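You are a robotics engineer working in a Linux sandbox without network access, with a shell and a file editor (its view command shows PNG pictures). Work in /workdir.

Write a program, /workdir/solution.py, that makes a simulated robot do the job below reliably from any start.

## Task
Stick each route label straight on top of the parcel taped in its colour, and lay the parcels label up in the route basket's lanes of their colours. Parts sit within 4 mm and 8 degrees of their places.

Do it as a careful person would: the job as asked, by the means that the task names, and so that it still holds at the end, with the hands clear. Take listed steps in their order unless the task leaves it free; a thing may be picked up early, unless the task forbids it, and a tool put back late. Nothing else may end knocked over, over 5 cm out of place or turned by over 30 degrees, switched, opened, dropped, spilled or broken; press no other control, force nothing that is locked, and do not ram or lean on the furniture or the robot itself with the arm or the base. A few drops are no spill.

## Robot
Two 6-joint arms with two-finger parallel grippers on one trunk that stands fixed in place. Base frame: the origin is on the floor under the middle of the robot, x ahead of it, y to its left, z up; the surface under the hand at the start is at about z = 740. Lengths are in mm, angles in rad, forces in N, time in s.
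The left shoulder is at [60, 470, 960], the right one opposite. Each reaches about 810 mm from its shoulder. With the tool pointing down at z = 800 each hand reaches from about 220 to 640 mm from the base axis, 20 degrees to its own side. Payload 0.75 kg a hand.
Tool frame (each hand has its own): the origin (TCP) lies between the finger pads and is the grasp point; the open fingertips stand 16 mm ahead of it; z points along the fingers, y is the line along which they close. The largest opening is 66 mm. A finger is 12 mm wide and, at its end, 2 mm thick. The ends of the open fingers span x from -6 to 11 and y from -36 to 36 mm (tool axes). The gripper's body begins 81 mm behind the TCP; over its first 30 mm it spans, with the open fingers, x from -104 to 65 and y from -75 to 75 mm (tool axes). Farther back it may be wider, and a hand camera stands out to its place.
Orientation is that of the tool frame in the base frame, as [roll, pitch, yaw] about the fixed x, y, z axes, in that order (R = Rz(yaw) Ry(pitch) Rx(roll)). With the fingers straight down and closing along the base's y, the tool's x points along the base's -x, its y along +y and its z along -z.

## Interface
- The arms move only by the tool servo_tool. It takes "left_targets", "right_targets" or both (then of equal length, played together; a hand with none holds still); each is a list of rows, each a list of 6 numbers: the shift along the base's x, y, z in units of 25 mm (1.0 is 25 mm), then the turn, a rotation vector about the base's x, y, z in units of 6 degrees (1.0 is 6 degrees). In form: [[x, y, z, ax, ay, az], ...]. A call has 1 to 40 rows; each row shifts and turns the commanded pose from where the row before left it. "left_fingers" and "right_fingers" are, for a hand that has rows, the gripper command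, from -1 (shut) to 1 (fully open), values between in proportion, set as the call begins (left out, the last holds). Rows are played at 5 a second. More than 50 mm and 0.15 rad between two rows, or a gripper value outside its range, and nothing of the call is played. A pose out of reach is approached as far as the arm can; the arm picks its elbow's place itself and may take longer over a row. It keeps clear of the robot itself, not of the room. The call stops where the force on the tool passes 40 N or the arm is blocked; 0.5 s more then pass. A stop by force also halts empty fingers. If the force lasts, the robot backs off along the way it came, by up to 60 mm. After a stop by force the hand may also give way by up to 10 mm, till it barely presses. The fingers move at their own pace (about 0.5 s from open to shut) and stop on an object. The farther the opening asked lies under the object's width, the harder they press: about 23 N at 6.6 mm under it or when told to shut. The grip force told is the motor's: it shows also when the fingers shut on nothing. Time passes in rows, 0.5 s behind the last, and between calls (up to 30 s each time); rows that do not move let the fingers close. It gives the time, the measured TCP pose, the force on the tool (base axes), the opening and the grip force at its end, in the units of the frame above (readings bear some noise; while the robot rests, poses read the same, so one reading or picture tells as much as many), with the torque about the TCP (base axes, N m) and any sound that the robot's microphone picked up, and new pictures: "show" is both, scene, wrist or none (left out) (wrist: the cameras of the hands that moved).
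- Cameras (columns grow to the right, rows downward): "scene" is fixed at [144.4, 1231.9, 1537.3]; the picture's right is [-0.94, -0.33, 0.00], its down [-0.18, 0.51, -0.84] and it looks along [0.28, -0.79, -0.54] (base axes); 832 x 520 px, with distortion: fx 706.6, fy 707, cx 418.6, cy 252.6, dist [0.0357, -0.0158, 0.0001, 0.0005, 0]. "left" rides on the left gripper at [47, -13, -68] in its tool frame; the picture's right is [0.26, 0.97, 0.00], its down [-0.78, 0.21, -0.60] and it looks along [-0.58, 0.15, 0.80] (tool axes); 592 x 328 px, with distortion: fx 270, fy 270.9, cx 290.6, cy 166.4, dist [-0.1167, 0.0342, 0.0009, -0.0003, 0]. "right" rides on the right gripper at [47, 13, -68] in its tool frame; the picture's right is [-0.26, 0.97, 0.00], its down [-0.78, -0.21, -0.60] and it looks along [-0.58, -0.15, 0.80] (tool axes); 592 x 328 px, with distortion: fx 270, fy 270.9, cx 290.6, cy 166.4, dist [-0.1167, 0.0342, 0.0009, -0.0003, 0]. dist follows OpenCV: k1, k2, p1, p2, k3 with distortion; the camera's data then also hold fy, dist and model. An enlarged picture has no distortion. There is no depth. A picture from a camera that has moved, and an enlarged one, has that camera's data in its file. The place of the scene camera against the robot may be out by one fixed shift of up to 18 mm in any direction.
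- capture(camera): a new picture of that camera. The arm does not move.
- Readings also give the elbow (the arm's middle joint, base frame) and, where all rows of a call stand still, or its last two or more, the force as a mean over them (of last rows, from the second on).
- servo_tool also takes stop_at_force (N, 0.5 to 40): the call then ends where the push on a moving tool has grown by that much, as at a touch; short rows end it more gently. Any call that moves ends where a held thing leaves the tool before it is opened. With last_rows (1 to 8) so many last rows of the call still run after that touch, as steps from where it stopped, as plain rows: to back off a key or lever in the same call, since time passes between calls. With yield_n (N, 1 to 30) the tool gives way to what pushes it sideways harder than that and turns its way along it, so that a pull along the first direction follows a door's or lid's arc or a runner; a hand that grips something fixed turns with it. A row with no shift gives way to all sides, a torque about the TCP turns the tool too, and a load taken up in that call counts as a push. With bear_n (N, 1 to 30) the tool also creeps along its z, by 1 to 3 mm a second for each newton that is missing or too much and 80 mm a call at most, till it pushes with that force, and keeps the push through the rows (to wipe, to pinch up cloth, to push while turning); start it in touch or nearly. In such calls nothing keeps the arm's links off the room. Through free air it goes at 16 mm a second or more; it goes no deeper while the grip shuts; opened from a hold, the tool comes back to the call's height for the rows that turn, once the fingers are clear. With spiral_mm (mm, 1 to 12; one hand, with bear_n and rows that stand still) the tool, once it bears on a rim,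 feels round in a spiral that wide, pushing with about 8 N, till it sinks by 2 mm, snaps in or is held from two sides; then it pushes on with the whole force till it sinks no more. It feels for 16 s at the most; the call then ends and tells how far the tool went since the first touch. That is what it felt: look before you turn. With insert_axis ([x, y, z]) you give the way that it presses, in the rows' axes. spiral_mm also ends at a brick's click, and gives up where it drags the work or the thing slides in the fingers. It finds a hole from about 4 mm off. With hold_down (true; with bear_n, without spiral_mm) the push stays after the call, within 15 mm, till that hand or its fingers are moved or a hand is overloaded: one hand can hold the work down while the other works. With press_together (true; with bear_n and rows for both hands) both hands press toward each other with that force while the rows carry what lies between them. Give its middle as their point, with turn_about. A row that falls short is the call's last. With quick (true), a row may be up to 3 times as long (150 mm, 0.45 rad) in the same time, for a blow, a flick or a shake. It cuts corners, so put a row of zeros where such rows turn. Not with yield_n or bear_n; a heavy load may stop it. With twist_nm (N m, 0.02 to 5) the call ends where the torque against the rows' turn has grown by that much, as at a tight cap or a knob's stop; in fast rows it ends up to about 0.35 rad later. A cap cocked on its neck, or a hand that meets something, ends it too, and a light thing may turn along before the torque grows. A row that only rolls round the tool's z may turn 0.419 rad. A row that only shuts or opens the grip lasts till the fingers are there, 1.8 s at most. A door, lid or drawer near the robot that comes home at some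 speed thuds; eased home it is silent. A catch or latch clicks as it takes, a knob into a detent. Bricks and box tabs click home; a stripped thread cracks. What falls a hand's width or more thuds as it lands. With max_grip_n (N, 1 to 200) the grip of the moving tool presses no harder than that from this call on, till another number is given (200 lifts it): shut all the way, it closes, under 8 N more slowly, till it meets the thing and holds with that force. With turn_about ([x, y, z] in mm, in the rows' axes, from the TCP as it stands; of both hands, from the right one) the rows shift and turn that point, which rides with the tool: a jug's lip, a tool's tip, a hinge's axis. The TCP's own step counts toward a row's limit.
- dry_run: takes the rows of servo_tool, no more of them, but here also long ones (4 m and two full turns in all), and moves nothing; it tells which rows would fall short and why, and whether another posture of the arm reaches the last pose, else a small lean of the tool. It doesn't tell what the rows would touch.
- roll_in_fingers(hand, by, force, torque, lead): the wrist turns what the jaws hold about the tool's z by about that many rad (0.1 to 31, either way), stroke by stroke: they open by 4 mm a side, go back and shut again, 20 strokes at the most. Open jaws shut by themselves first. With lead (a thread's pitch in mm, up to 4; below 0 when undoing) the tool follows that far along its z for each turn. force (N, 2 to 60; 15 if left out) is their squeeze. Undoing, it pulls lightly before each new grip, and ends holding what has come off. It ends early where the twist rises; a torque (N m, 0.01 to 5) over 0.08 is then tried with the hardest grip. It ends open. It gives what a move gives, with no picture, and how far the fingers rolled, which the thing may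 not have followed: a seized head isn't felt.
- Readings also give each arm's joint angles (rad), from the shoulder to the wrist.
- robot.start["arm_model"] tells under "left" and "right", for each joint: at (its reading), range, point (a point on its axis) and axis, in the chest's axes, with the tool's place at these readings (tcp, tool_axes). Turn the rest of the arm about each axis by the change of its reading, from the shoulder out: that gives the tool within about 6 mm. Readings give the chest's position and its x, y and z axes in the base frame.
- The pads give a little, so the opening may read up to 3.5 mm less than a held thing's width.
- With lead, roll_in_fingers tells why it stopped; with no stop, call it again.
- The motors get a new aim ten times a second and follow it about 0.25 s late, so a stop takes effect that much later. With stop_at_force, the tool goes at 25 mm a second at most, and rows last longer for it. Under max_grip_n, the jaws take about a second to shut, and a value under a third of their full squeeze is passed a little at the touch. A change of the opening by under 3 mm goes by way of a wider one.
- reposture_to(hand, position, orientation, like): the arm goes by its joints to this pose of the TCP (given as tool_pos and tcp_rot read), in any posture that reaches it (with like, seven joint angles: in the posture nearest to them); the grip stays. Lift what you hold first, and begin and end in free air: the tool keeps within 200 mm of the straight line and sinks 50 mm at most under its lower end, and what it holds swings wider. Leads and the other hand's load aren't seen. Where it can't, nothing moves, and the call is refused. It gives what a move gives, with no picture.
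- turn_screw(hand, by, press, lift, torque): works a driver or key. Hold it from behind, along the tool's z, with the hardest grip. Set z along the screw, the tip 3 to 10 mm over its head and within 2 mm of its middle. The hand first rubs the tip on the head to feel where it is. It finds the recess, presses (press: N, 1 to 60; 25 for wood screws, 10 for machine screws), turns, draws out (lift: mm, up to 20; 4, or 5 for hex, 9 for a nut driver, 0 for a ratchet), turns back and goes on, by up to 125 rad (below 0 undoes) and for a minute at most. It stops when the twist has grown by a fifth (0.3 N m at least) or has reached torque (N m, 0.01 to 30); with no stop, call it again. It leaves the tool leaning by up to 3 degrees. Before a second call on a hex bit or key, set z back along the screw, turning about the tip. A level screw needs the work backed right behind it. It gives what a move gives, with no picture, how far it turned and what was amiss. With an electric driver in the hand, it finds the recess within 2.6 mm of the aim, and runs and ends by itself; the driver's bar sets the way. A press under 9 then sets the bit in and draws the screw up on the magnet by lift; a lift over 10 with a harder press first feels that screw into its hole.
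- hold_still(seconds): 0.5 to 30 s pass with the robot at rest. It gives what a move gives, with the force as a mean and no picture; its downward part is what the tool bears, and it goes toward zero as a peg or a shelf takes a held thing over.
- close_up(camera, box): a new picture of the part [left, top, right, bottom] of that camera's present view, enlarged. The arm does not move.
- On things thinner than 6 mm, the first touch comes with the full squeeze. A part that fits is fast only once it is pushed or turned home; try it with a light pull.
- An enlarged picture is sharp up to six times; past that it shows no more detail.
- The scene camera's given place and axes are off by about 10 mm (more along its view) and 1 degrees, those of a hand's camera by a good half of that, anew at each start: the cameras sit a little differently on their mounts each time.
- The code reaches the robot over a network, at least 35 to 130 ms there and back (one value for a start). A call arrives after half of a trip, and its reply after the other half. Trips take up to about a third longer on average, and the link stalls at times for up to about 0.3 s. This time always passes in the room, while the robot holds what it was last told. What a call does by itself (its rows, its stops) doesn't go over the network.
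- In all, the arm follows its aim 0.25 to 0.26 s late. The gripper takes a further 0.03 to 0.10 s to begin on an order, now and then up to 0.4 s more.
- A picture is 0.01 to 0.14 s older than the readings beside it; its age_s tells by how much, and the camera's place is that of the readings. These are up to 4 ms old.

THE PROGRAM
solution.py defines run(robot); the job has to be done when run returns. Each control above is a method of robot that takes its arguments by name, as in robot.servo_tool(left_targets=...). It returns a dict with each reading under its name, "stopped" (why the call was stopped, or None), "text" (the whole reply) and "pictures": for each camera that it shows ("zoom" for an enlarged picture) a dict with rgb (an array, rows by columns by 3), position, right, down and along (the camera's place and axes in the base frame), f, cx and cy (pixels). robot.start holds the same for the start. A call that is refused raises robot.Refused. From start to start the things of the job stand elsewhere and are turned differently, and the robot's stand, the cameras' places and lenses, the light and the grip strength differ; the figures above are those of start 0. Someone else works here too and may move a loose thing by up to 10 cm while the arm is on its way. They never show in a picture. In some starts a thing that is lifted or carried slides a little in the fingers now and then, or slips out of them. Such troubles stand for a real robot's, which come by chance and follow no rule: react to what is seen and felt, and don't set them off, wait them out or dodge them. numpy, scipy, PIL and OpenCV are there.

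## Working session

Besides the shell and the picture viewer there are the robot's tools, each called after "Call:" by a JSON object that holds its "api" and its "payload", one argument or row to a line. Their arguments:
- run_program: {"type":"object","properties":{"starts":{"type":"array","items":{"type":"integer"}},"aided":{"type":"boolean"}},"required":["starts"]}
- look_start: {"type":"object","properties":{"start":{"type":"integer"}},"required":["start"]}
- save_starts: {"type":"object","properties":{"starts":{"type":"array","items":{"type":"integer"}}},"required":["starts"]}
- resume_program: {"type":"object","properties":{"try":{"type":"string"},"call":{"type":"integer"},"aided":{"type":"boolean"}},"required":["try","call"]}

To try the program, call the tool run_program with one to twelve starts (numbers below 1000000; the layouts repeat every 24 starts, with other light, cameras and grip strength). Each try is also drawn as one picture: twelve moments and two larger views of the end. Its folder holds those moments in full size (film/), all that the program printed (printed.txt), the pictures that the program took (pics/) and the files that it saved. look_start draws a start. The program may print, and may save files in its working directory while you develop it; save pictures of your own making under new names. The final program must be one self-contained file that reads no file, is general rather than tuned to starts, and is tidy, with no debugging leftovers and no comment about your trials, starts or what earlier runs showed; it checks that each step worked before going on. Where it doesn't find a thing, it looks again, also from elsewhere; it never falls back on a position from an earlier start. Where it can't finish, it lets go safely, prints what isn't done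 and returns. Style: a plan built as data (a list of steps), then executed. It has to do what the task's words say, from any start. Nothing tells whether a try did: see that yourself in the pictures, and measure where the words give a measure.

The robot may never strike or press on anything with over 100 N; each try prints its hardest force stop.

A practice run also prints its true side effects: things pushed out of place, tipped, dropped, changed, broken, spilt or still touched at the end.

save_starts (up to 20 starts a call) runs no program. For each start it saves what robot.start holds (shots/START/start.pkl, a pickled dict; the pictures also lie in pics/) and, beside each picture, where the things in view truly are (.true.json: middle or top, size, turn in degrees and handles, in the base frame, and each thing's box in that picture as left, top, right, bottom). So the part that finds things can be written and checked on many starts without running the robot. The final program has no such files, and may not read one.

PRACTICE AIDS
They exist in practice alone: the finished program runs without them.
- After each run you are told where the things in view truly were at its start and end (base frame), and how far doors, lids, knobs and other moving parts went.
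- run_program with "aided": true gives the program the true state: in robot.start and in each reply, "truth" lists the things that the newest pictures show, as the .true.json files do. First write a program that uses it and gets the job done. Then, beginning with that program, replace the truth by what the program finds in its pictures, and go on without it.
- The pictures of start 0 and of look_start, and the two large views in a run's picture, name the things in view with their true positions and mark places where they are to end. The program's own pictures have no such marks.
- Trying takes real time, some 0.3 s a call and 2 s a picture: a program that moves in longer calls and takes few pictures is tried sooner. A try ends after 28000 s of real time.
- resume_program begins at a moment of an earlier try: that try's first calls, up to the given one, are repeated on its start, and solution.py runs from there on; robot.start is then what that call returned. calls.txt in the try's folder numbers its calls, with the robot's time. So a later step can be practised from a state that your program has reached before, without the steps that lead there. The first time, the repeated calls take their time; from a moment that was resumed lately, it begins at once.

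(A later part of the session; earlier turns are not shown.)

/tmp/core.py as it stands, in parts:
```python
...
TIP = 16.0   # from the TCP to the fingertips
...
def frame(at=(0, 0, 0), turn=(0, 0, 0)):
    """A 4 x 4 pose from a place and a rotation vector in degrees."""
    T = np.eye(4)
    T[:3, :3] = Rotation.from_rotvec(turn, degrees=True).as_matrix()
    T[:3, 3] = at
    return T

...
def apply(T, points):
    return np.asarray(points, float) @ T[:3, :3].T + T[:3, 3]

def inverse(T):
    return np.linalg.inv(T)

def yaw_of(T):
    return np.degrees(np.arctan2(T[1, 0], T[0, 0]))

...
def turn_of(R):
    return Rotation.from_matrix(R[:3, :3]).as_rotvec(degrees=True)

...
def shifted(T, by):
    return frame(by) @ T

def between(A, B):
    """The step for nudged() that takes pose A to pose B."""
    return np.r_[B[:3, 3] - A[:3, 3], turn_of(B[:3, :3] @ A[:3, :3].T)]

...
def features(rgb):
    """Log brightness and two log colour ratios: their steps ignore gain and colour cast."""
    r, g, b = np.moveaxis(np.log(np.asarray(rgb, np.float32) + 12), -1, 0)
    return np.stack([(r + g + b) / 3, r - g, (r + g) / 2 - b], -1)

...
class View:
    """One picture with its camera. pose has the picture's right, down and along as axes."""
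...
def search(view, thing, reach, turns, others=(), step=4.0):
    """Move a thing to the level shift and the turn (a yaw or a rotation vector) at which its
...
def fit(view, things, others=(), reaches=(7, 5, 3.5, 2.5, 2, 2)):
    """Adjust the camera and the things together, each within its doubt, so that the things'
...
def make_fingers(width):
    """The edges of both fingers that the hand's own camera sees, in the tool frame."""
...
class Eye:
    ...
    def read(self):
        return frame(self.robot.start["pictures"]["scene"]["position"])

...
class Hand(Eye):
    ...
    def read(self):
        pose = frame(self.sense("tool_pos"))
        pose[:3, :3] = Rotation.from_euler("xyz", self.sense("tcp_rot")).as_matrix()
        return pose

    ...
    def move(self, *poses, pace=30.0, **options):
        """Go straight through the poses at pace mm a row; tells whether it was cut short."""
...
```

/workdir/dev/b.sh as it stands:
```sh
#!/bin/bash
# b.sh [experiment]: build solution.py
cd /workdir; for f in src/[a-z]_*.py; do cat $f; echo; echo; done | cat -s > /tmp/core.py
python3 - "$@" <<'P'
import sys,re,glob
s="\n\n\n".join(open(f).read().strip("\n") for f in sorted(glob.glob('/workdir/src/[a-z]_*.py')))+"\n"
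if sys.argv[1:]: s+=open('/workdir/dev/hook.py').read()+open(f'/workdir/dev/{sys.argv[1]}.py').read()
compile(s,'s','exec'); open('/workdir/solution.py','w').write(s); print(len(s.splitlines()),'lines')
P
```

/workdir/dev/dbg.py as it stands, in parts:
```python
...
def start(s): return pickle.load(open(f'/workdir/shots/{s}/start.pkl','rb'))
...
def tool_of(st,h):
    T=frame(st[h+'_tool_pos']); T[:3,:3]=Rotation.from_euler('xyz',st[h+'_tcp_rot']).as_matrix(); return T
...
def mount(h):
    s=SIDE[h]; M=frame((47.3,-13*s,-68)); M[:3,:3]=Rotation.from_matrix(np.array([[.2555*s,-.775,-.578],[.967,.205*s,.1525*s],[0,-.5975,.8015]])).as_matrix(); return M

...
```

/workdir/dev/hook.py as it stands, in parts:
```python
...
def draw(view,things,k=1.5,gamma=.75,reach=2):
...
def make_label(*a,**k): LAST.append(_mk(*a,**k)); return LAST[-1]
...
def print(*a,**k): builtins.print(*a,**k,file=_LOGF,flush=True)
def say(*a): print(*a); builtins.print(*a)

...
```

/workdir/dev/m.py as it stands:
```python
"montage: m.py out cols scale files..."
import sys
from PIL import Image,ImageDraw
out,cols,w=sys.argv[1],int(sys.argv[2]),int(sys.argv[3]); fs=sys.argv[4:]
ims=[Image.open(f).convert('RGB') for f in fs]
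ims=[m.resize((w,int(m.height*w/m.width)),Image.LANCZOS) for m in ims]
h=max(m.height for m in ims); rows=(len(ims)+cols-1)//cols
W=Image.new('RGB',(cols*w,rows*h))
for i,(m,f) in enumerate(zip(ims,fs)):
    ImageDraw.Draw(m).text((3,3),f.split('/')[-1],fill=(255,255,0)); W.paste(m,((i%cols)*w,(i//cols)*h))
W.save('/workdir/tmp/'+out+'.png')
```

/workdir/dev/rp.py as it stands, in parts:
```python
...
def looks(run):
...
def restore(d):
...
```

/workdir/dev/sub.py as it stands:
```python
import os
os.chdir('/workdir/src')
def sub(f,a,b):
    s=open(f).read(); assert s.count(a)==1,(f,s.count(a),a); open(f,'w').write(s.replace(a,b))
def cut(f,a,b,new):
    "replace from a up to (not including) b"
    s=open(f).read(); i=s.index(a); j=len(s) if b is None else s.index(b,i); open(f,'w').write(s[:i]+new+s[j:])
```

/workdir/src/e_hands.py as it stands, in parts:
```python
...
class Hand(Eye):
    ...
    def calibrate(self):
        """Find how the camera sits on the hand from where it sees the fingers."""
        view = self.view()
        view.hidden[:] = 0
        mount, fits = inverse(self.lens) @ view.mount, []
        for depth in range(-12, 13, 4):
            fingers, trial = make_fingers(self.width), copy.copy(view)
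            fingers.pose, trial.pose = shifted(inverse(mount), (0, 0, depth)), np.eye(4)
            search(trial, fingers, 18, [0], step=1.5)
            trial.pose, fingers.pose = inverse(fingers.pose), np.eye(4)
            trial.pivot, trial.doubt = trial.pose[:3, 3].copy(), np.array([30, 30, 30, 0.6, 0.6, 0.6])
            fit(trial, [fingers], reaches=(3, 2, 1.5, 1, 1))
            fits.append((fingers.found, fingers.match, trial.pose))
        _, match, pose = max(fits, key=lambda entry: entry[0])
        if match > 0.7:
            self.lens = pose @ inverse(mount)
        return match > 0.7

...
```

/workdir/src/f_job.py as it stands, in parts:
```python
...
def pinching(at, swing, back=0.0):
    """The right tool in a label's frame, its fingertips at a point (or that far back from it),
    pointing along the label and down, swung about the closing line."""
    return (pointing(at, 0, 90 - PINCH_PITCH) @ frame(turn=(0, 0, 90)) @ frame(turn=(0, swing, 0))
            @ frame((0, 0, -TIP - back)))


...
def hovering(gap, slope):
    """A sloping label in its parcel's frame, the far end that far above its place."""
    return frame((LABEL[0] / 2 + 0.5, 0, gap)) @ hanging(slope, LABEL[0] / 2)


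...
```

```bash
cd /workdir; cat dev/dbg.py; python3 dev/m.py a 2 700 runs/026_start1/pics/001_left.png runs/026_start1/pics/003_left.png runs/026_start0/pics/001_left.png runs/026_start0/pics/003_left.png; grep -l calibrate dev/t*.py
```

```text
import glob,json,pickle,sys
for f in sorted(glob.glob('/workdir/src/[a-d]_*.py')): exec(open(f).read())
np.set_printoptions(precision=1,suppress=True,linewidth=220)
def draw(view,things,others=(),k=1.5,gamma=.75,reach=2):
    im=cv2.resize(view.rgb,None,fx=k,fy=k,interpolation=cv2.INTER_CUBIC); im=np.uint8(255*(im/255)**gamma)
    cs,_=cv2.findContours(view.hidden,cv2.RETR_LIST,cv2.CHAIN_APPROX_SIMPLE); cv2.drawContours(im,[np.int32(c*k) for c in cs],-1,(0,255,255),1)
    for t in things:
        P,ac,_,sc,off=find_edges(view,t,[*things,*others],reach)
        if not len(P): continue
        for u,o,s in zip(view.project(P)[0],off,sc):
            c=(255,0,0) if np.isnan(o) else (0,255,0) if abs(o)<2.5*np.hypot(.35,.5/s) else (255,0,255)
            cv2.circle(im,tuple(np.int32(((u+.5)*k-.5)*16)),16,c,-1,cv2.LINE_AA,4)
    return im
def sheet(ims,cols,name='a'):
    h=max(m.shape[0] for m in ims); w=max(m.shape[1] for m in ims); rows=(len(ims)+cols-1)//cols
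    W=np.zeros((rows*h,cols*w,3),np.uint8)
    for i,m in enumerate(ims): W[i//cols*h:i//cols*h+m.shape[0],i%cols*w:i%cols*w+m.shape[1]]=m
    cv2.imwrite(f'/workdir/tmp/{name}.png',W[...,::-1])
def start(s): return pickle.load(open(f'/workdir/shots/{s}/start.pkl','rb'))
def truth(s):
    th={}
    for c in ['scene','left','right']:
        for t in json.load(open(f'/workdir/shots/{s}/pics/000_{c}.true.json'))['things']: th[t['name']]=t
    return th
def true_parcels(th):
    return {c:make_parcel(c,planar(*th[c+'-taped parcel']['centre'][:2],TABLE+PARCELS[c][2],th[c+'-taped parcel']['yaw']+90)) for c in PARCELS if c+'-taped parcel' in th}
def true_labels(th):
    return {c:Thing(c,planar(*th[c+' route label']['centre'][:2],TABLE+LINER,th[c+' route label']['yaw']+90),band_edges(c)) for c in PARCELS if c+' route label' in th}
def group(things):
    return Thing('all',np.eye(4),[moved([t.edges],t.pose) for t in things],doubt=np.zeros(6))
def align(view,things,reach=45):
    "camera only: coarse shift, then fit"
    g=group(things); search(view,g,reach,[0]); d=g.at.copy(); view.pose=shifted(view.pose,-d); view.pivot=view.pivot-d
    for t in things: t.doubt=np.array([.4,.4,0,0,0,.4])
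    fit(view,things,reaches=(14,10,7,5,3.5,2.5,2,2))
def rect(view,T,xr,yr,k=3,grid=20,gamma=.7):
    "plane z=0 of T: columns along x, rows along y"
    a,b=np.meshgrid(np.arange(xr[0],xr[1],1/k),np.arange(yr[0],yr[1],1/k))
    u=view.project(apply(T,np.stack([a,b,0*a],-1)))[0].astype(np.float32)
    im=cv2.remap(view.rgb,u,None,cv2.INTER_CUBIC); im=np.uint8(255*(im/255)**gamma)
    for x in range(int(np.ceil(xr[0]/grid))*grid,xr[1],grid):
        cv2.putText(im,str(x),(int((x-xr[0])*k),10),0,.33,(255,255,0))
        for y in range(int(np.ceil(yr[0]/grid))*grid,yr[1],grid): cv2.drawMarker(im,(int((x-xr[0])*k),int((y-yr[0])*k)),(255,255,0),0,5)
    for y in range(int(np.ceil(yr[0]/grid))*grid,yr[1],grid): cv2.putText(im,str(y),(0,int((y-yr[0])*k)),0,.33,(255,255,0))
    return im
def aligned(s):
    v=View(start(s)['pictures']['scene']); th=truth(s); ps=list(true_parcels(th).values())+list(true_labels(th).values()); align(v,ps); return v,th
def true_basket(th): b=th['route basket']; return planar(*b['centre'][:2],TABLE,b['yaw']+90)
def tool_of(st,h):
    T=frame(st[h+'_tool_pos']); T[:3,:3]=Rotation.from_euler('xyz',st[h+'_tcp_rot']).as_matrix(); return T
def refine_model(items,make,par,sig,rounds=(3.5,3,2,2,1.5),quiet=False):
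    """items: (view, thing pose, others, extra); make(par, extra)->Thing; joint GN on cameras + params"""
    names=list(par); x0=np.array([par[k] for k in names],float); x=x0.copy(); sg=np.array([sig.get(k,3.) for k in names])
    cum=[np.zeros(6) for _ in items]
    for reach in rounds:
        H=np.diag(1/sg**2); g=-(x-x0)/sg**2; keep=[]; allr=[]
        for (v,pose,others,extra),c in zip(items,cum):
            def mk(x): t=make(dict(zip(names,x)),extra); t.pose=pose; return t
            t=mk(x); P,ac,_,sc,off=find_edges(v,t,[t,*others],reach); ok=~np.isnan(off); P,ac,sc,off=P[ok],ac[ok],sc[ok],off[ok]
            base=t.outline(v)[0]; idx=np.array([np.argmin(((base-p)**2).sum(1)) for p in P],int); Jm=np.zeros((len(P),len(x)))
            for k in range(len(x)):
                y=x.copy(); y[k]+=1e-4; Q=mk(y).outline(v)[0]
                if len(Q)==len(base): Jm[:,k]=((Q-base)[idx]*ac).sum(1)/1e-4
            for o in others:
                P2,ac2,_,sc2,off2=find_edges(v,o,[t,*others],reach); ok=~np.isnan(off2)
                P=np.r_[P,P2[ok]]; ac=np.r_[ac,ac2[ok]]; sc=np.r_[sc,sc2[ok]]; off=np.r_[off,off2[ok]]; Jm=np.r_[Jm,np.zeros((ok.sum(),len(x)))]
            Jc=-np.c_[ac,np.radians(np.cross(P-v.pivot,ac))]; noise=np.hypot(.25,.4/sc)
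            w=1/(1+(off/np.maximum(reach*.4,1.5*noise))**2)**2/noise**2/4; allr.append(off)
            Hcc=Jc.T@(Jc*w[:,None])+np.diag(1/v.doubt**2); Hcm=Jc.T@(Jm*w[:,None]); gc=Jc.T@(w*off)-c/v.doubt**2
            H=H+Jm.T@(Jm*w[:,None])-Hcm.T@np.linalg.solve(Hcc,Hcm); g=g+Jm.T@(w*off)-Hcm.T@np.linalg.solve(Hcc,gc); keep.append((Hcc,Hcm,gc))
        d=np.linalg.solve(H,g); x=x+d
        for (v,*_),(Hcc,Hcm,gc),c in zip(items,keep,cum):
            s=np.linalg.solve(Hcc,gc-Hcm@d); c+=s; v.pose=nudged(v.pose,s,v.pivot); v.pivot=v.pivot+s[:3]
        if not quiet: print('reach',reach,'median |r|',np.round(np.median(np.abs(np.concatenate(allr))),3),len(np.concatenate(allr)))
    sd=np.sqrt(np.diag(np.linalg.inv(H))); print(' '.join(f'{k}={a:.2f}±{b:.2f}' for k,a,b in zip(names,x,sd)))
    return dict(zip(names,x))
def mount(h):
    s=SIDE[h]; M=frame((47.3,-13*s,-68)); M[:3,:3]=Rotation.from_matrix(np.array([[.2555*s,-.775,-.578],[.967,.205*s,.1525*s],[0,-.5975,.8015]])).as_matrix(); return M

ORDER=['green','red','orange','purple','yellow']
def true_dispenser(th):
    d=th['label dispenser']; T=planar(*d['centre'][:2],TABLE+LINER,d['yaw']+90)@frame((-35,0,0))
    return make_dispenser(T,{c:(2-i)*61. for i,c in enumerate(ORDER)})
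```

View /workdir/tmp/a.png

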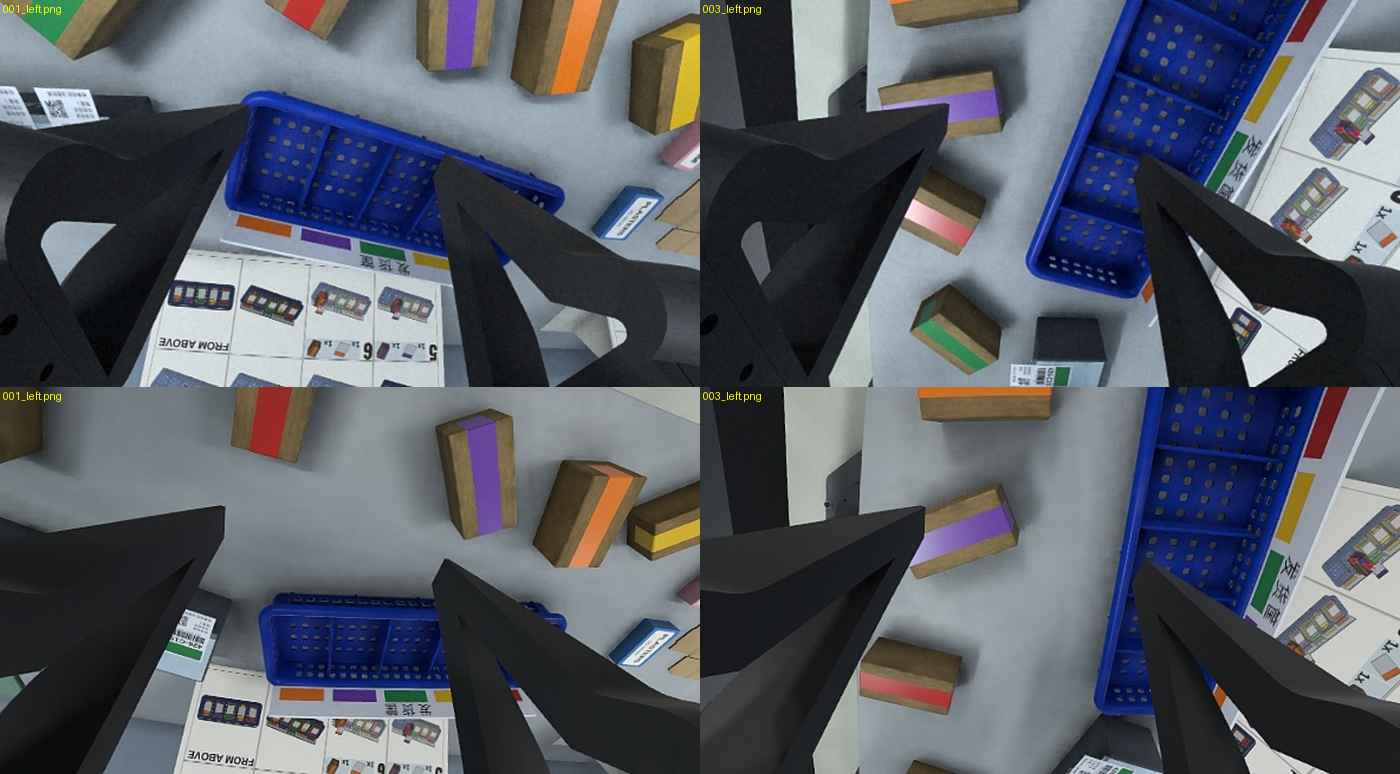

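```bash
cd /workdir; cat > dev/t18.py <<'E'
exec(open('/workdir/dev/rp.py').read())
from multiprocessing import Pool
def pic(p):
    j=json.load(open(p[:-4]+'.json')); j['rgb']=cv2.imread(p)[...,::-1].copy(); return j
def cal(picture,read,width,mx):
    view=View(picture); mount=inverse(read)@view.pose; fits=[]
    if mx: view.image[...,0]=cv2.GaussianBlur(np.log(view.rgb.max(-1).astype(np.float32)+12),(0,0),0.8)
    for depth in range(-12,13,4):
        fingers,trial=make_fingers(width),copy.copy(view)
        fingers.pose,trial.pose=shifted(inverse(mount),(0,0,depth)),np.eye(4)
        search(trial,fingers,18,[0],step=1.5)
        trial.pose,fingers.pose=inverse(fingers.pose),np.eye(4)
        trial.pivot,trial.doubt=trial.pose[:3,3].copy(),np.array([30,30,30,.6,.6,.6])
        fit(trial,[fingers],reaches=(3,2,1.5,1,1))
        fits.append((fingers.found,fingers.match,trial.pose,fingers.sought))
    f,m,pose,s=max(fits,key=lambda e:e[0])
    return f,s,round(m,2),between(mount,pose),mount[:3,3]
def one(a):
    s,h=a; st=start(s)
    return a,[cal(st['pictures'][h],tool_of(st,h),st[h+'_width'],mx) for mx in (0,1)]
if __name__=='__main__':
    with Pool(8) as p:
        for a,r in p.map(one,[(s,h) for s in range(24) for h in ('left','right')]):
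            print(a[0],a[1][0],*r[0][:3],'|',*r[1][:4],np.round(np.abs(r[0][3]-r[1][3])[:3].max(),1),r[1][4])
E
nproc; python3 dev/t18.py
```

```text
2
0 l 75 96 0.69 | 87 96 0.86 [ 1.1  2.1  2.2 -0.   0.1  0.1] 0.1 [ 48.  -12.4 -68.4]
0 r 91 96 0.95 | 92 96 0.95 [-1.5 -2.4  1.1  0.2 -0.1 -0.3] 0.0 [ 48.3  12.4 -67.3]
1 l 52 96 0.25 | 81 96 0.79 [  2.1  -0.3 -10.2   0.   -0.   -0.1] 7.6 [ 46.8 -13.  -68.4]
1 r 85 96 0.86 | 86 96 0.86 [-0.6  2.3  3.6 -0.1  0.1  0. ] 0.0 [ 46.4  13.4 -67.7]
2 l 88 96 0.86 | 91 96 0.91 [ 3.   4.8 -8.4  0.2  0.  -0.3] 0.0 [ 47.3 -13.  -68.4]
2 r 95 96 0.98 | 96 96 1.0 [ 2.7 -1.8 -3.7  0.2  0.  -0.2] 0.1 [ 46.7  12.9 -67.6]
3 l 75 96 0.72 | 89 96 0.91 [-9.2 -3.3  6.9 -0.1 -0.1  0.1] 0.0 [ 48.2 -12.  -68.4]
3 r 92 96 0.95 | 93 96 0.96 [-3.6  0.6 -5.8 -0.2 -0.   0.5] 0.0 [ 48.1  12.5 -67.5]
4 l 92 96 0.93 | 91 96 0.91 [-0.9 -4.2  2.3 -0.  -0.1 -0. ] 0.0 [ 47.2 -13.  -68.5]
4 r 91 96 0.93 | 92 96 0.95 [ 2.8 -2.3  2.9 -0.1  0.1  0.1] 0.0 [ 46.7  13.  -67.8]
5 l 84 96 0.81 | 93 96 0.95 [ 2.8  3.   4.8 -0.  -0.   0. ] 0.1 [ 47.4 -11.7 -68.5]
5 r 96 96 1.0 | 96 96 1.0 [-11.5  -3.1  -0.5  -0.1  -0.1   0.3] 0.0 [ 49.   13.3 -66.8]
6 l 65 96 0.65 | 90 96 0.93 [-5.4 -0.8  2.9  0.2 -0.1 -0.4] 11.9 [ 48.8 -12.4 -68.6]
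6 r 92 96 0.95 | 94 96 0.97 [-0.3  3.6  0.6  0.2 -0.1 -0.3] 0.0 [ 48.2  11.9 -67.4]
7 l 82 96 0.79 | 92 96 0.93 [ 1.6  1.9  2.   0.1  0.1 -0.2] 0.0 [ 47.4 -12.9 -68.3]
7 r 85 96 0.83 | 85 96 0.83 [-4.2  0.8  3.7  0.2 -0.1 -0.4] 0.1 [ 47.4  12.5 -67.4]
8 l 83 96 0.85 | 93 96 0.96 [-0.7  1.7 -2.2  0.   0.   0.1] 0.1 [ 46.7 -12.5 -68.5]
8 r 92 96 0.93 | 92 96 0.93 [-3.7 -2.8 -2.   0.   0.   0.1] 0.0 [ 47.6  13.3 -67.6]
9 l 88 96 0.86 | 88 96 0.86 [ 2.8  0.6 -2.3 -0.1 -0.   0.2] 0.0 [ 46.9 -13.4 -68.5]
9 r 93 96 0.95 | 93 96 0.95 [-1.2 -1.2 -6.  -0.1 -0.   0.2] 0.0 [ 46.6  12.9 -67.4]
10 l 65 96 0.51 | 88 96 0.91 [ 4.8 -2.7  3.4 -0.   0.   0. ] 0.1 [ 47.8 -11.9 -68.6]
10 r 94 96 0.97 | 94 96 0.97 [-8.5 -1.3 10.4 -0.2 -0.   0.3] 0.0 [ 48.5  12.4 -67.5]
11 l 89 96 0.88 | 94 96 0.97 [-0.4 -1.3  0.3  0.2  0.1 -0.3] 0.1 [ 46.8 -13.5 -68.6]
11 r 89 96 0.86 | 94 96 0.98 [-3.3 -6.3  2.2 -0.2 -0.   0.4] 0.0 [ 46.3  12.9 -67. ]
12 l 75 96 0.77 | 83 96 0.86 [ 3.2  1.5  7.4 -0.  -0.  -0. ] 0.0 [ 47.3 -13.  -68.4]
12 r 89 96 0.88 | 93 96 0.95 [-4.  -1.1  8.4 -0.  -0.   0. ] 0.1 [ 47.   12.8 -67.8]
13 l 82 96 0.76 | 89 96 0.88 [-0.1  0.9  4.7  0.  -0.2 -0.1] 0.1 [ 46.4 -12.7 -68.9]
13 r 94 96 0.97 | 94 96 0.97 [  5.6  -4.8 -13.4  -0.2  -0.1   0.3] 0.0 [ 47.2  13.7 -67.3]
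14 l 91 96 0.88 | 91 96 0.88 [ 0.9 -8.2 -4.8 -0.   0.   0.2] 0.0 [ 47.5 -11.7 -68.5]
14 r 92 96 0.95 | 92 96 0.95 [-6.  -1.5 -2.7 -0.3 -0.1  0.6] 0.0 [ 48.3  13.  -67.2]
15 l 92 96 0.93 | 92 96 0.93 [-4.   4.  -0.6  0.   0.1 -0. ] 0.0 [ 48.4 -12.6 -68.6]
15 r 92 96 0.95 | 92 96 0.95 [ 0.9 -2.4 -3.4 -0.1 -0.  -0. ] 0.0 [ 47.9  11.5 -67.7]
16 l 90 96 0.9 | 95 96 0.98 [ 1.6 -4.1 -7.  -0.1  0.   0.2] 0.0 [ 48.4 -12.3 -68.7]
16 r 93 96 0.95 | 95 96 0.98 [-12.1   2.5   2.1  -0.1  -0.1   0.5] 0.0 [ 48.1  11.9 -67.3]
17 l 87 96 0.9 | 92 96 0.95 [  5.5   5.2 -13.7   0.1  -0.   -0.3] 0.0 [ 47.7 -12.2 -67.7]
17 r 92 96 0.93 | 94 96 0.97 [-13.3   0.2   4.8  -0.2   0.    0.2] 0.0 [ 48.2  12.1 -67.4]
18 l 72 96 0.62 | 95 96 0.98 [-2.  -5.9  1.2  0.   0.   0. ] 5.7 [ 47.2 -11.9 -68.4]
18 r 96 96 1.0 | 96 96 1.0 [-0.6  4.5  6.2 -0.1 -0.   0.1] 0.0 [ 47.8  13.2 -67.5]
19 l 57 96 0.54 | 73 96 0.75 [-3.1 -0.8  1.7  0.1 -0.1 -0.3] 6.1 [ 48.3 -13.  -68.6]
19 r 85 96 0.81 | 88 96 0.86 [ 1.7 -0.4  0.1 -0.1 -0.   0.1] 0.1 [ 47.6  11.6 -67.8]
20 l 92 96 0.93 | 94 96 0.97 [-5.6  4.4  5.3  0.2  0.  -0.4] 0.1 [ 47.4 -11.7 -68.2]
20 r 93 96 0.96 | 93 96 0.96 [ 1.4 -0.2 -9.1  0.2 -0.  -0.3] 0.0 [ 48.1  13.2 -67.5]
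21 l 63 96 0.59 | 88 96 0.9 [ 6.9  6.6  0.1 -0.1  0.   0.1] 0.1 [ 46.9 -11.8 -68.4]
21 r 94 96 0.98 | 94 96 0.98 [-7.6  1.3  0.2  0.1 -0.   0. ] 0.0 [ 47.9  13.  -67.5]
22 l 90 96 0.88 | 91 96 0.88 [-8.7  1.5  6.3 -0.2 -0.1  0.4] 0.0 [ 47.2 -13.2 -68.5]
22 r 94 96 0.97 | 94 96 0.97 [-0.1  3.5  1.8  0.4  0.2 -0.6] 0.0 [ 46.8  12.7 -67.5]
23 l 72 96 0.65 | 90 96 0.91 [-7.4  0.7 13.6 -0.1 -0.2  0.2] 3.7 [ 48.6 -12.9 -68.9]
23 r 81 96 0.74 | 81 96 0.74 [-4.4 -4.8  6.6 -0.2 -0.   0.1] 0.0 [ 47.6  11.8 -67.7]
```

```bash
cd /workdir; python3 dev/m.py a 2 800 runs/026_start0/L02{8,9}_label.jpg runs/026_start0/L03{0,1}_label.jpg; sed -n 90,100p runs/026_start0/calls.txt | cut -c1-200
```

```text
90 149.0 s servo_tool
91 149.0 s capture
92 153.9 s servo_tool
93 153.9 s capture
94 159.6 s servo_tool
95 159.6 s capture
96 160.8 s servo_tool
97 160.9 s capture
98 161.9 s servo_tool
99 162.9 s servo_tool
100 163.6 s servo_tool
```

View /workdir/tmp/a.png

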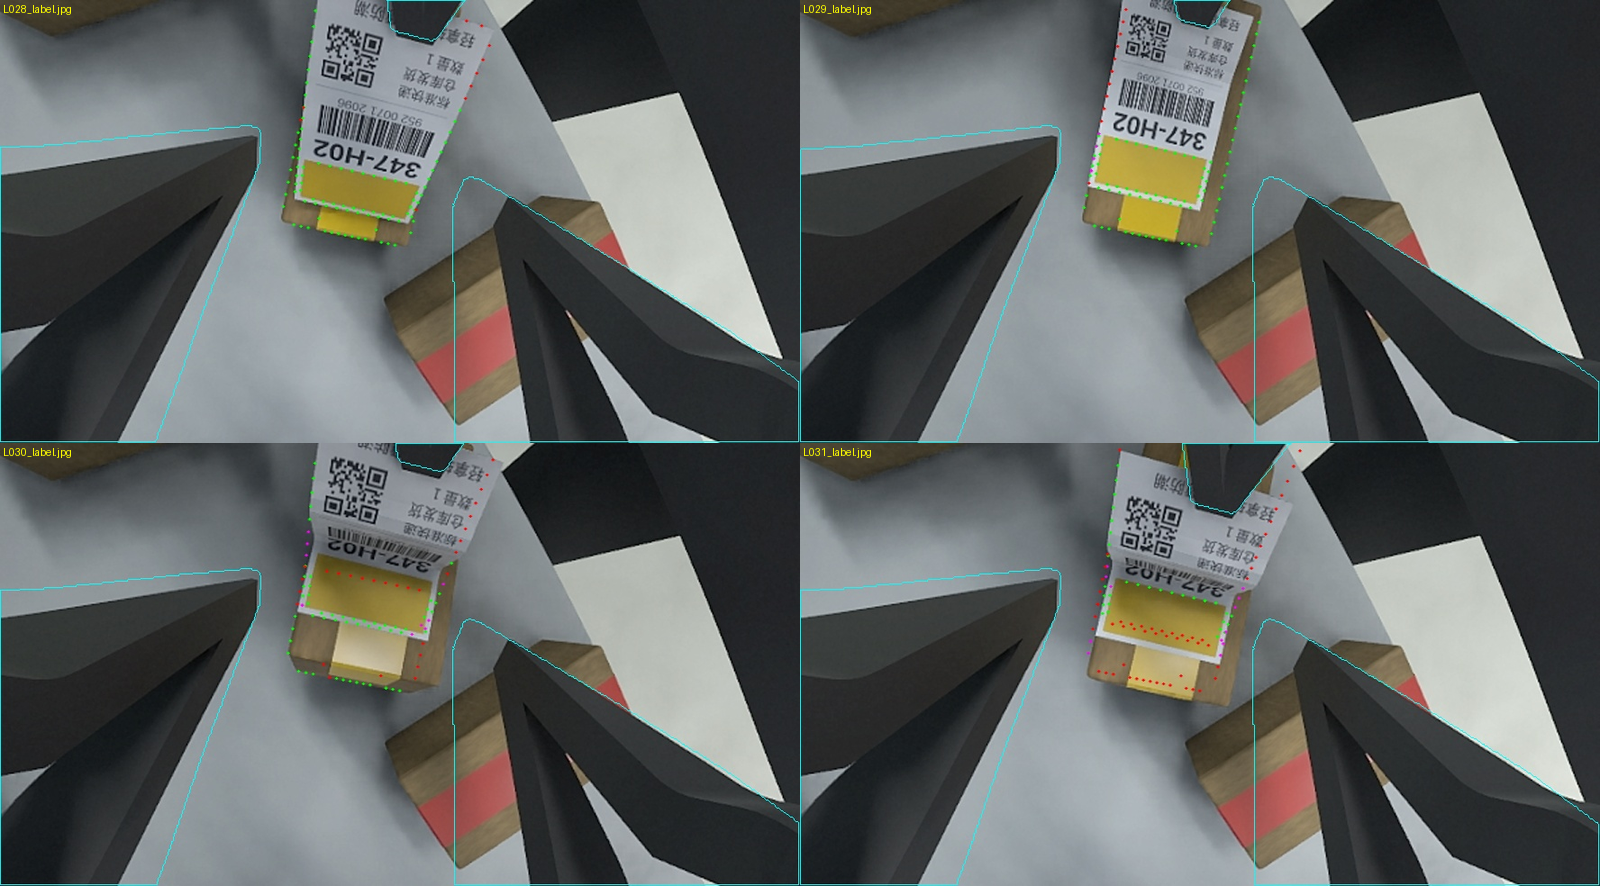

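```bash
cd /workdir; cat > /tmp/e.py <<'E'
exec(open('/workdir/dev/sub.py').read())
sub('e_hands.py','''        view.hidden[:] = 0
''','''        view.hidden[:] = 0
        view.image[..., 0] = cv2.GaussianBlur(features(view.rgb.max(-1, keepdims=True).repeat(3, -1))[..., 0], (0, 0), 0.8)
''')
E
python3 /tmp/e.py; cat > /tmp/q.py <<'E'
exec(open('/workdir/dev/rp.py').read())
for run,ls,c in (('026_start0',(26,27,28,29,30),'yellow'),):
  L=looks(run)
  for n in ls:
    job,eye=restore(L[n]); P=job.things[c].pose; r=job.right
    T=inverse(P)@r.pose@frame((0,0,TIP)); print(n,T[:3,3],turn_of(T[:3,:3]@pinching((0,0,0),0)[:3,:3].T),np.round(r.joints,3).tolist(),r.turning,L[n]['reading']['right_wrist_force'])
E
python3 /tmp/q.py; grep -h "label on parcel" runs/02[3-6]*/log.txt | grep -v "m6[0-9]/\|m7[0-9]/" | cut -c1-120 | head -40
```

```text
26 [-11.2   1.8  57.4] [0.3 0.1 0. ] [1.166, 0.377, 0.0, 2.173, 0.794, -0.408, 1.059] [-1.  1.  0. -1.  1.  1. -1.] [-2.7, -5.3, -0.3]
27 [-13.6   1.6  52.6] [0.9 0.  1.2] [1.155, 0.382, 0.0, 2.19, 0.689, -0.414, 1.15] [-1.  1.  0.  1. -1. -1.  1.] [-0.5, 0.9, 3.2]
28 [-13.7   1.5  52.6] [ 1.3 -0.1  1. ] [1.154, 0.382, 0.0, 2.192, 0.675, -0.415, 1.169] [-1.  -0.8  0.   1.  -1.  -1.   1. ] [1.4, 4.3, -2.7]
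29 [-31.4  -2.2  16.8] [ 1.9 -0.1  0.9] [1.161, 0.468, 0.0, 2.257, 0.515, -0.539, 1.363] [ 1.  1.  0.  1. -1. -1.  1.] [1.5, 1.2, 3.1]
30 [-15.6   1.5  56.5] [1.7 0.3 1. ] [1.152, 0.365, 0.0, 2.196, 0.689, -0.394, 1.157] [-1. -1.  0. -1.  1.  1. -1.] [-0.4, -0.5, -6.4]
   label on parcel [10.8 -3.6] 0.5 m50/61 true [11.1 -2.7 42.   0. ]
   label on parcel [10.1 -0.3] -0.9 m57/63 true [10.3  0.  30.  -1. ]
   label on parcel [-1.8 -0.5] -0.1 m46/46 true [ 0.9 -0.5  8.   0. ]
   label on parcel [-1.  -0.2] -0.7 m54/54 true [-1.4 -0.4 -0.  -0. ]
   label on parcel [-0.9 -0.4] -0.3 m54/54 true [-1.4 -0.4 -0.  -0. ]
   label on parcel [-0.9 -0.5] -0.2 m82/82 true [-1.4 -0.4 -0.  -0. ]
   label on parcel [11.9  0.9] 0.4 m50/64 true [12.1  1.3 41.   0. ]
   label on parcel [ 7.9 -2.8] -0.3 m55/64 true [ 7.5 -3.  30.   0. ]
   label on parcel [9.7 1.3] 0.0 m55/65 true [ 9.9  1.4 31.   0. ]
   label on parcel [ 0.2 -1.3] -0.1 m46/46 true [ 4.  -1.1 10.   0. ]
   label on parcel [ 0.8 -1.7] 0.4 m54/54 true [ 0.4 -1.4 -0.  -0. ]
   label on parcel [ 0.9 -1.4] -0.0 m54/54 true [ 0.4 -1.4 -0.  -0. ]
   label on parcel [ 0.9 -1.4] 0.0 m82/82 true [ 0.4 -1.4 -0.  -0. ]
   label on parcel [ 9.6 -0.2] -0.2 m50/64 true [ 9.4  0.7 40.  -0. ]
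   label on parcel [ 9.9 -2.4] -0.8 m54/66 true [10.2 -2.  32.  -1. ]
   label on parcel [10.1  1.4] -0.3 m54/66 true [ 9.9  1.5 32.  -0. ]
   label on parcel [-2.8 -0.7] 0.2 m46/46 true [ 0.9 -0.5 10.  -0. ]
   label on parcel [-2.  -0.5] -0.0 m54/54 true [-2.7 -0.8  1.  -0. ]
   label on parcel [-1.9 -0.5] -0.1 m54/54 true [-1.4 -0.4  1.  -0. ]
   label on parcel [-1.9 -0.7] 0.2 m80/80 true [-2.7 -0.8  0.  -0. ]
   label on parcel [11.1  0.8] 0.5 m52/64 true [10.8  1.1 41.  -0. ]
   label on parcel [10.2 -3.4] -0.6 m58/65 true [ 9.8 -2.9 31.  -0. ]
   label on parcel [10.4  1.7] -0.4 m58/66 true [10.3  2.4 31.  -0. ]
   label on parcel [8.2 1.1] 0.6 m58/65 true [ 8.5  1.1 29.   1. ]
   label on parcel [10.6 -0.3] -0.6 m55/66 true [10.3  0.2 33.  -0. ]
   label on parcel [-0.1 -1.7] 0.3 m46/46 true [ 3.1 -2.8 10.   1. ]
   label on parcel [ 0.7 -2. ] 1.0 m54/54 true [ 0.4 -1.4 -0.   1. ]
   label on parcel [ 0.7 -1.8] 0.6 m54/54 true [ 0.4 -1.4 -0.   1. ]
   label on parcel [ 0.7 -1.8] 0.6 m82/82 true [ 0.8 -2.7 -0.   1. ]
 L4 c64   label on parcel [10.8 -0.4] -1.0 m55/65 p31/35 true [10.3  0.  35.   0. ]
 L5 c66   label on parcel [9.4 0.4] -0.1 m57/66 p35/36 true [ 9.4  0.5 30.   0. ]
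 L6 c68   label on parcel [ 0.3 -1.2] 0.2 m46/46 p49/50 true [ 2.6 -1.5  9.   0. ]
 L7 c70   label on parcel [11.2 -0.1] -0.4 m54/65 p33/33 true [10.3  0.2 34.  -0. ]
 L8 c72   label on parcel [8.4 0.2] 0.2 m55/64 p34/35 true [ 7.2  0.7 30.   1. ]
 L9 c74   label on parcel [9.4 1.3] 0.5 m57/65 p33/34 true [ 8.5  1.1 30.   1. ]
 L10 c76   label on parcel [ 0.6 -1.4] -0.0 m46/46 p47/49 true [ 3.5 -1.9  9.  -0. ]
   label on parcel [ 1.5 -1.3] -0.1 m54/54 p56/56 true [ 0.4 -1.4 -0.  -0. ]
   label on parcel [ 1.6 -1.3] -0.1 m54/54 p138/138 true [ 0.4 -1.4 -0.  -0. ]
   label on parcel [ 1.6 -1.3] -0.1 m82/82 p137/137 true [ 1.3 -1.8 -0.  -0. ]
 L29 c93   label on parcel [-2.7 -3.5] -0.1 m46/46 p36/51 true [ 0.8 -3.5 10.  -0. ]
```

```bash
cd /workdir; cat > dev/x3.py <<'E'
def go(job):
    c='yellow'; r=job.right
    def show(tag,guess):
        view=job.left.view(); view.doubt=np.zeros(6); NPIC[0]+=1
        parcel=job.things[c]; lab=make_label(c,parcel.pose@guess,15)
        search(view,lab,10,[0],step=1.5); lab.doubt=np.array([6,6,4,4,15,4.]); fit(view,[lab],reaches=(5,3.5,3.5,2.5,2,1.5,1.5))
        fit(view,[parcel],[make_label(c,lab.pose)],(3.5,2.5,2,2))
        p=inverse(parcel.pose)@lab.pose; T=inverse(parcel.pose)@r.pose@frame((0,0,TIP))
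        cv2.imwrite(f'L{NPIC[0]:03d}_label.jpg',draw(view,[lab,parcel])[...,::-1])
        say(tag,'end',apply(p,(39,0,0)),'turn',turn_of(p),lab.found,'hand',T[:3,3],'parcel',parcel.at,round(yaw_of(parcel.pose),1))
        return p
    slope=41.5; p=show('start',hovering(5.5,slope))
    axes=job.things[c].pose[:3,:3]
    for tag,d in (('down3',(0,0,-3)),('down3',(0,0,-3)),('down2',(0,0,-2)),('y+4',(0,4,0)),('y-4',(0,-4,0)),('up6',(0,0,6)),('down6',(0,0,-6)),('arc',(-5,0,-6)),('y+4',(0,4,0)),('y-4',(0,-4,0)),('arc',(-4,0,-7)),('y+4',(0,4,0)),('y-4',(0,-4,0)),('arc',(-3,0,-8)),('arc',(-2,0,-8))):
        r.move(shifted(r.pose,axes@d),pace=2); p=show(tag,p)
E
python3 dev/res.py 026_start0 28 x3
```

```text
1671 lines
026_start0 call 90
```

Call:
{"api": "resume_program", "payload": {
  "try": "026_start0",
  "call": 90,
  "aided": true
}}

```text
start 0: the program ran to its end; ended at 170 s after 32 calls; force stops 0; side effects: yellow label is still touched; picture: runs/027_start0/film.png
truly, at the start (base frame, mm): route basket middle [578.0, 290.0, 787.0], turned -79.0 degrees; red-taped parcel middle [313.0, 69.0, 765.0], turned 88.0 degrees; red route label middle [560.0, -49.0, 815.0], turned -102.0 degrees; yellow-taped parcel middle [311.0, 530.0, 761.0], turned 43.0 degrees; yellow route label middle [522.0, -228.0, 815.0], turned -102.0 degrees; green-taped parcel middle [366.0, -174.0, 768.0], turned -104.0 degrees; green route label middle [573.0, 11.0, 815.0], turned -102.0 degrees; purple-taped parcel middle [341.0, 264.0, 763.0], turned 124.0 degrees; purple route label middle [535.0, -168.0, 815.0], turned -102.0 degrees; orange-taped parcel middle [344.0, 396.0, 766.0], turned -75.0 degrees; orange route label middle [548.0, -108.0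, 815.0], turned -102.0 degrees; label dispenser middle [582.0, -115.0, 777.0], turned -102.0 degrees
truly, at the end (base frame, mm): route basket middle [578.0, 290.0, 787.0], turned -79.0 degrees; red-taped parcel middle [313.0, 69.0, 765.0], turned 88.0 degrees; red route label middle [560.0, -49.0, 815.0], turned -102.0 degrees; yellow-taped parcel middle [322.0, -44.0, 761.0], turned -46.0 degrees; yellow route label middle [326.0, -42.0, 792.0], turned -46.0 degrees; green-taped parcel middle [366.0, -174.0, 768.0], turned -104.0 degrees; green route label middle [573.0, 11.0, 815.0], turned -102.0 degrees; purple-taped parcel middle [341.0, 264.0, 763.0], turned 124.0 degrees; purple route label middle [535.0, -168.0, 815.0], turned -102.0 degrees; orange-taped parcel middle [344.0, 396.0, 766.0], turned -75.0 degrees; orange route label middle [548.0, -108.0, 815.0], turned -102.0 degrees; label dispenser middle [582.0, -116.0, 777.0], turned -102.0 degrees
truly, parts that move: brown folding box inner wall turns from 90 (shut) to 0 (open) degrees: -0 at the start, -0 to -0 on the way, -0 at the end; brown folding box wall top turns from 90 (shut) to 0 (open) degrees: -0 at the start, -0 to -0 on the way, -0 at the end; brown folding box front wall turns from 90 (shut) to 0 (open) degrees: -0 at the start, -0 to -0 on the way, -0 at the end
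start end [41.   0.4  5.6] turn [-0.5 41.  -0.4] 46 hand [-13.9   1.6  52.7] parcel [323.7 -41.9 782. ] 44.2
down3 end [40.2 -0.5  3.7] turn [-0.3 41.3 -0.4] 46 hand [-14.8   0.4  50.1] parcel [323.7 -41.8 782. ] 44.2
down3 end [40.3 -0.8  1.9] turn [-0.7 40.8 -0.5] 46 hand [-15.3   0.4  47.8] parcel [323.8 -41.8 782. ] 44.2
down2 end [42.2 -1.2  2.4] turn [-3.2 36.6 -1.1] 46 hand [-15.3   0.1  45. ] parcel [323.8 -41.8 782. ] 44.2
y+4 end [44.2  0.9  2.2] turn [-2.8 35.5 -1.5] 46 hand [-13.6   2.8  44.7] parcel [323.8 -41.8 782. ] 44.3
y-4 end [43.5 -0.2  1.8] turn [-2.6 34.6 -0.9] 46 hand [-14.4   0.9  44.2] parcel [323.8 -41.9 782. ] 44.3
up6 end [40.7 -0.5  2.1] turn [ 1.  38.9  0.1] 46 hand [-14.7   0.2  50.1] parcel [323.7 -41.8 782. ] 44.3
down6 end [42.6 -1.3  2.1] turn [-1.3 35.9 -0.5] 46 hand [-14.8  -0.2  44.9] parcel [323.8 -41.8 782. ] 44.2
arc end [41.3 -2.8  4. ] turn [-6.5 29.1 -1.8] 46 hand [-19.4  -1.   39.5] parcel [323.8 -41.7 782. ] 44.2
y+4 end [41.8  0.4  3.6] turn [-6.2 27.9 -2.1] 46 hand [-19.2   2.4  39.9] parcel [323.8 -41.8 782. ] 44.4
y-4 end [41.8 -0.3  3.4] turn [-6.5 26.5 -1.6] 46 hand [-19.7   1.2  38.7] parcel [323.9 -41.8 782. ] 44.4
arc end [40.1 -3.   5.2] turn [-10.7  21.5  -2.2] 46 hand [-23.6  -0.9  33.1] parcel [324.  -42.1 782. ] 44.3
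y+4 end [41.2  0.9  5.7] turn [-11.5  19.4  -2.2] 46 hand [-23.    3.3  32.2] parcel [323.9 -42.  782. ] 44.2
y-4 end [40.4 -1.1  5.4] turn [-11.4  18.5  -2.3] 46 hand [-24.1   1.1  31.3] parcel [324.  -42.1 782. ] 44.4
arc end [39.  -1.   6.8] turn [-14.8  14.8  -2. ] 46 hand [-27.2   0.8  24. ] parcel [323.9 -42.1 782. ] 44.4
arc end [39.1 -1.1  6.6] turn [-15.6  13.4  -1.8] 46 hand [-28.6   0.7  17.5] parcel [324.1 -42.9 782. ] 44.3
```

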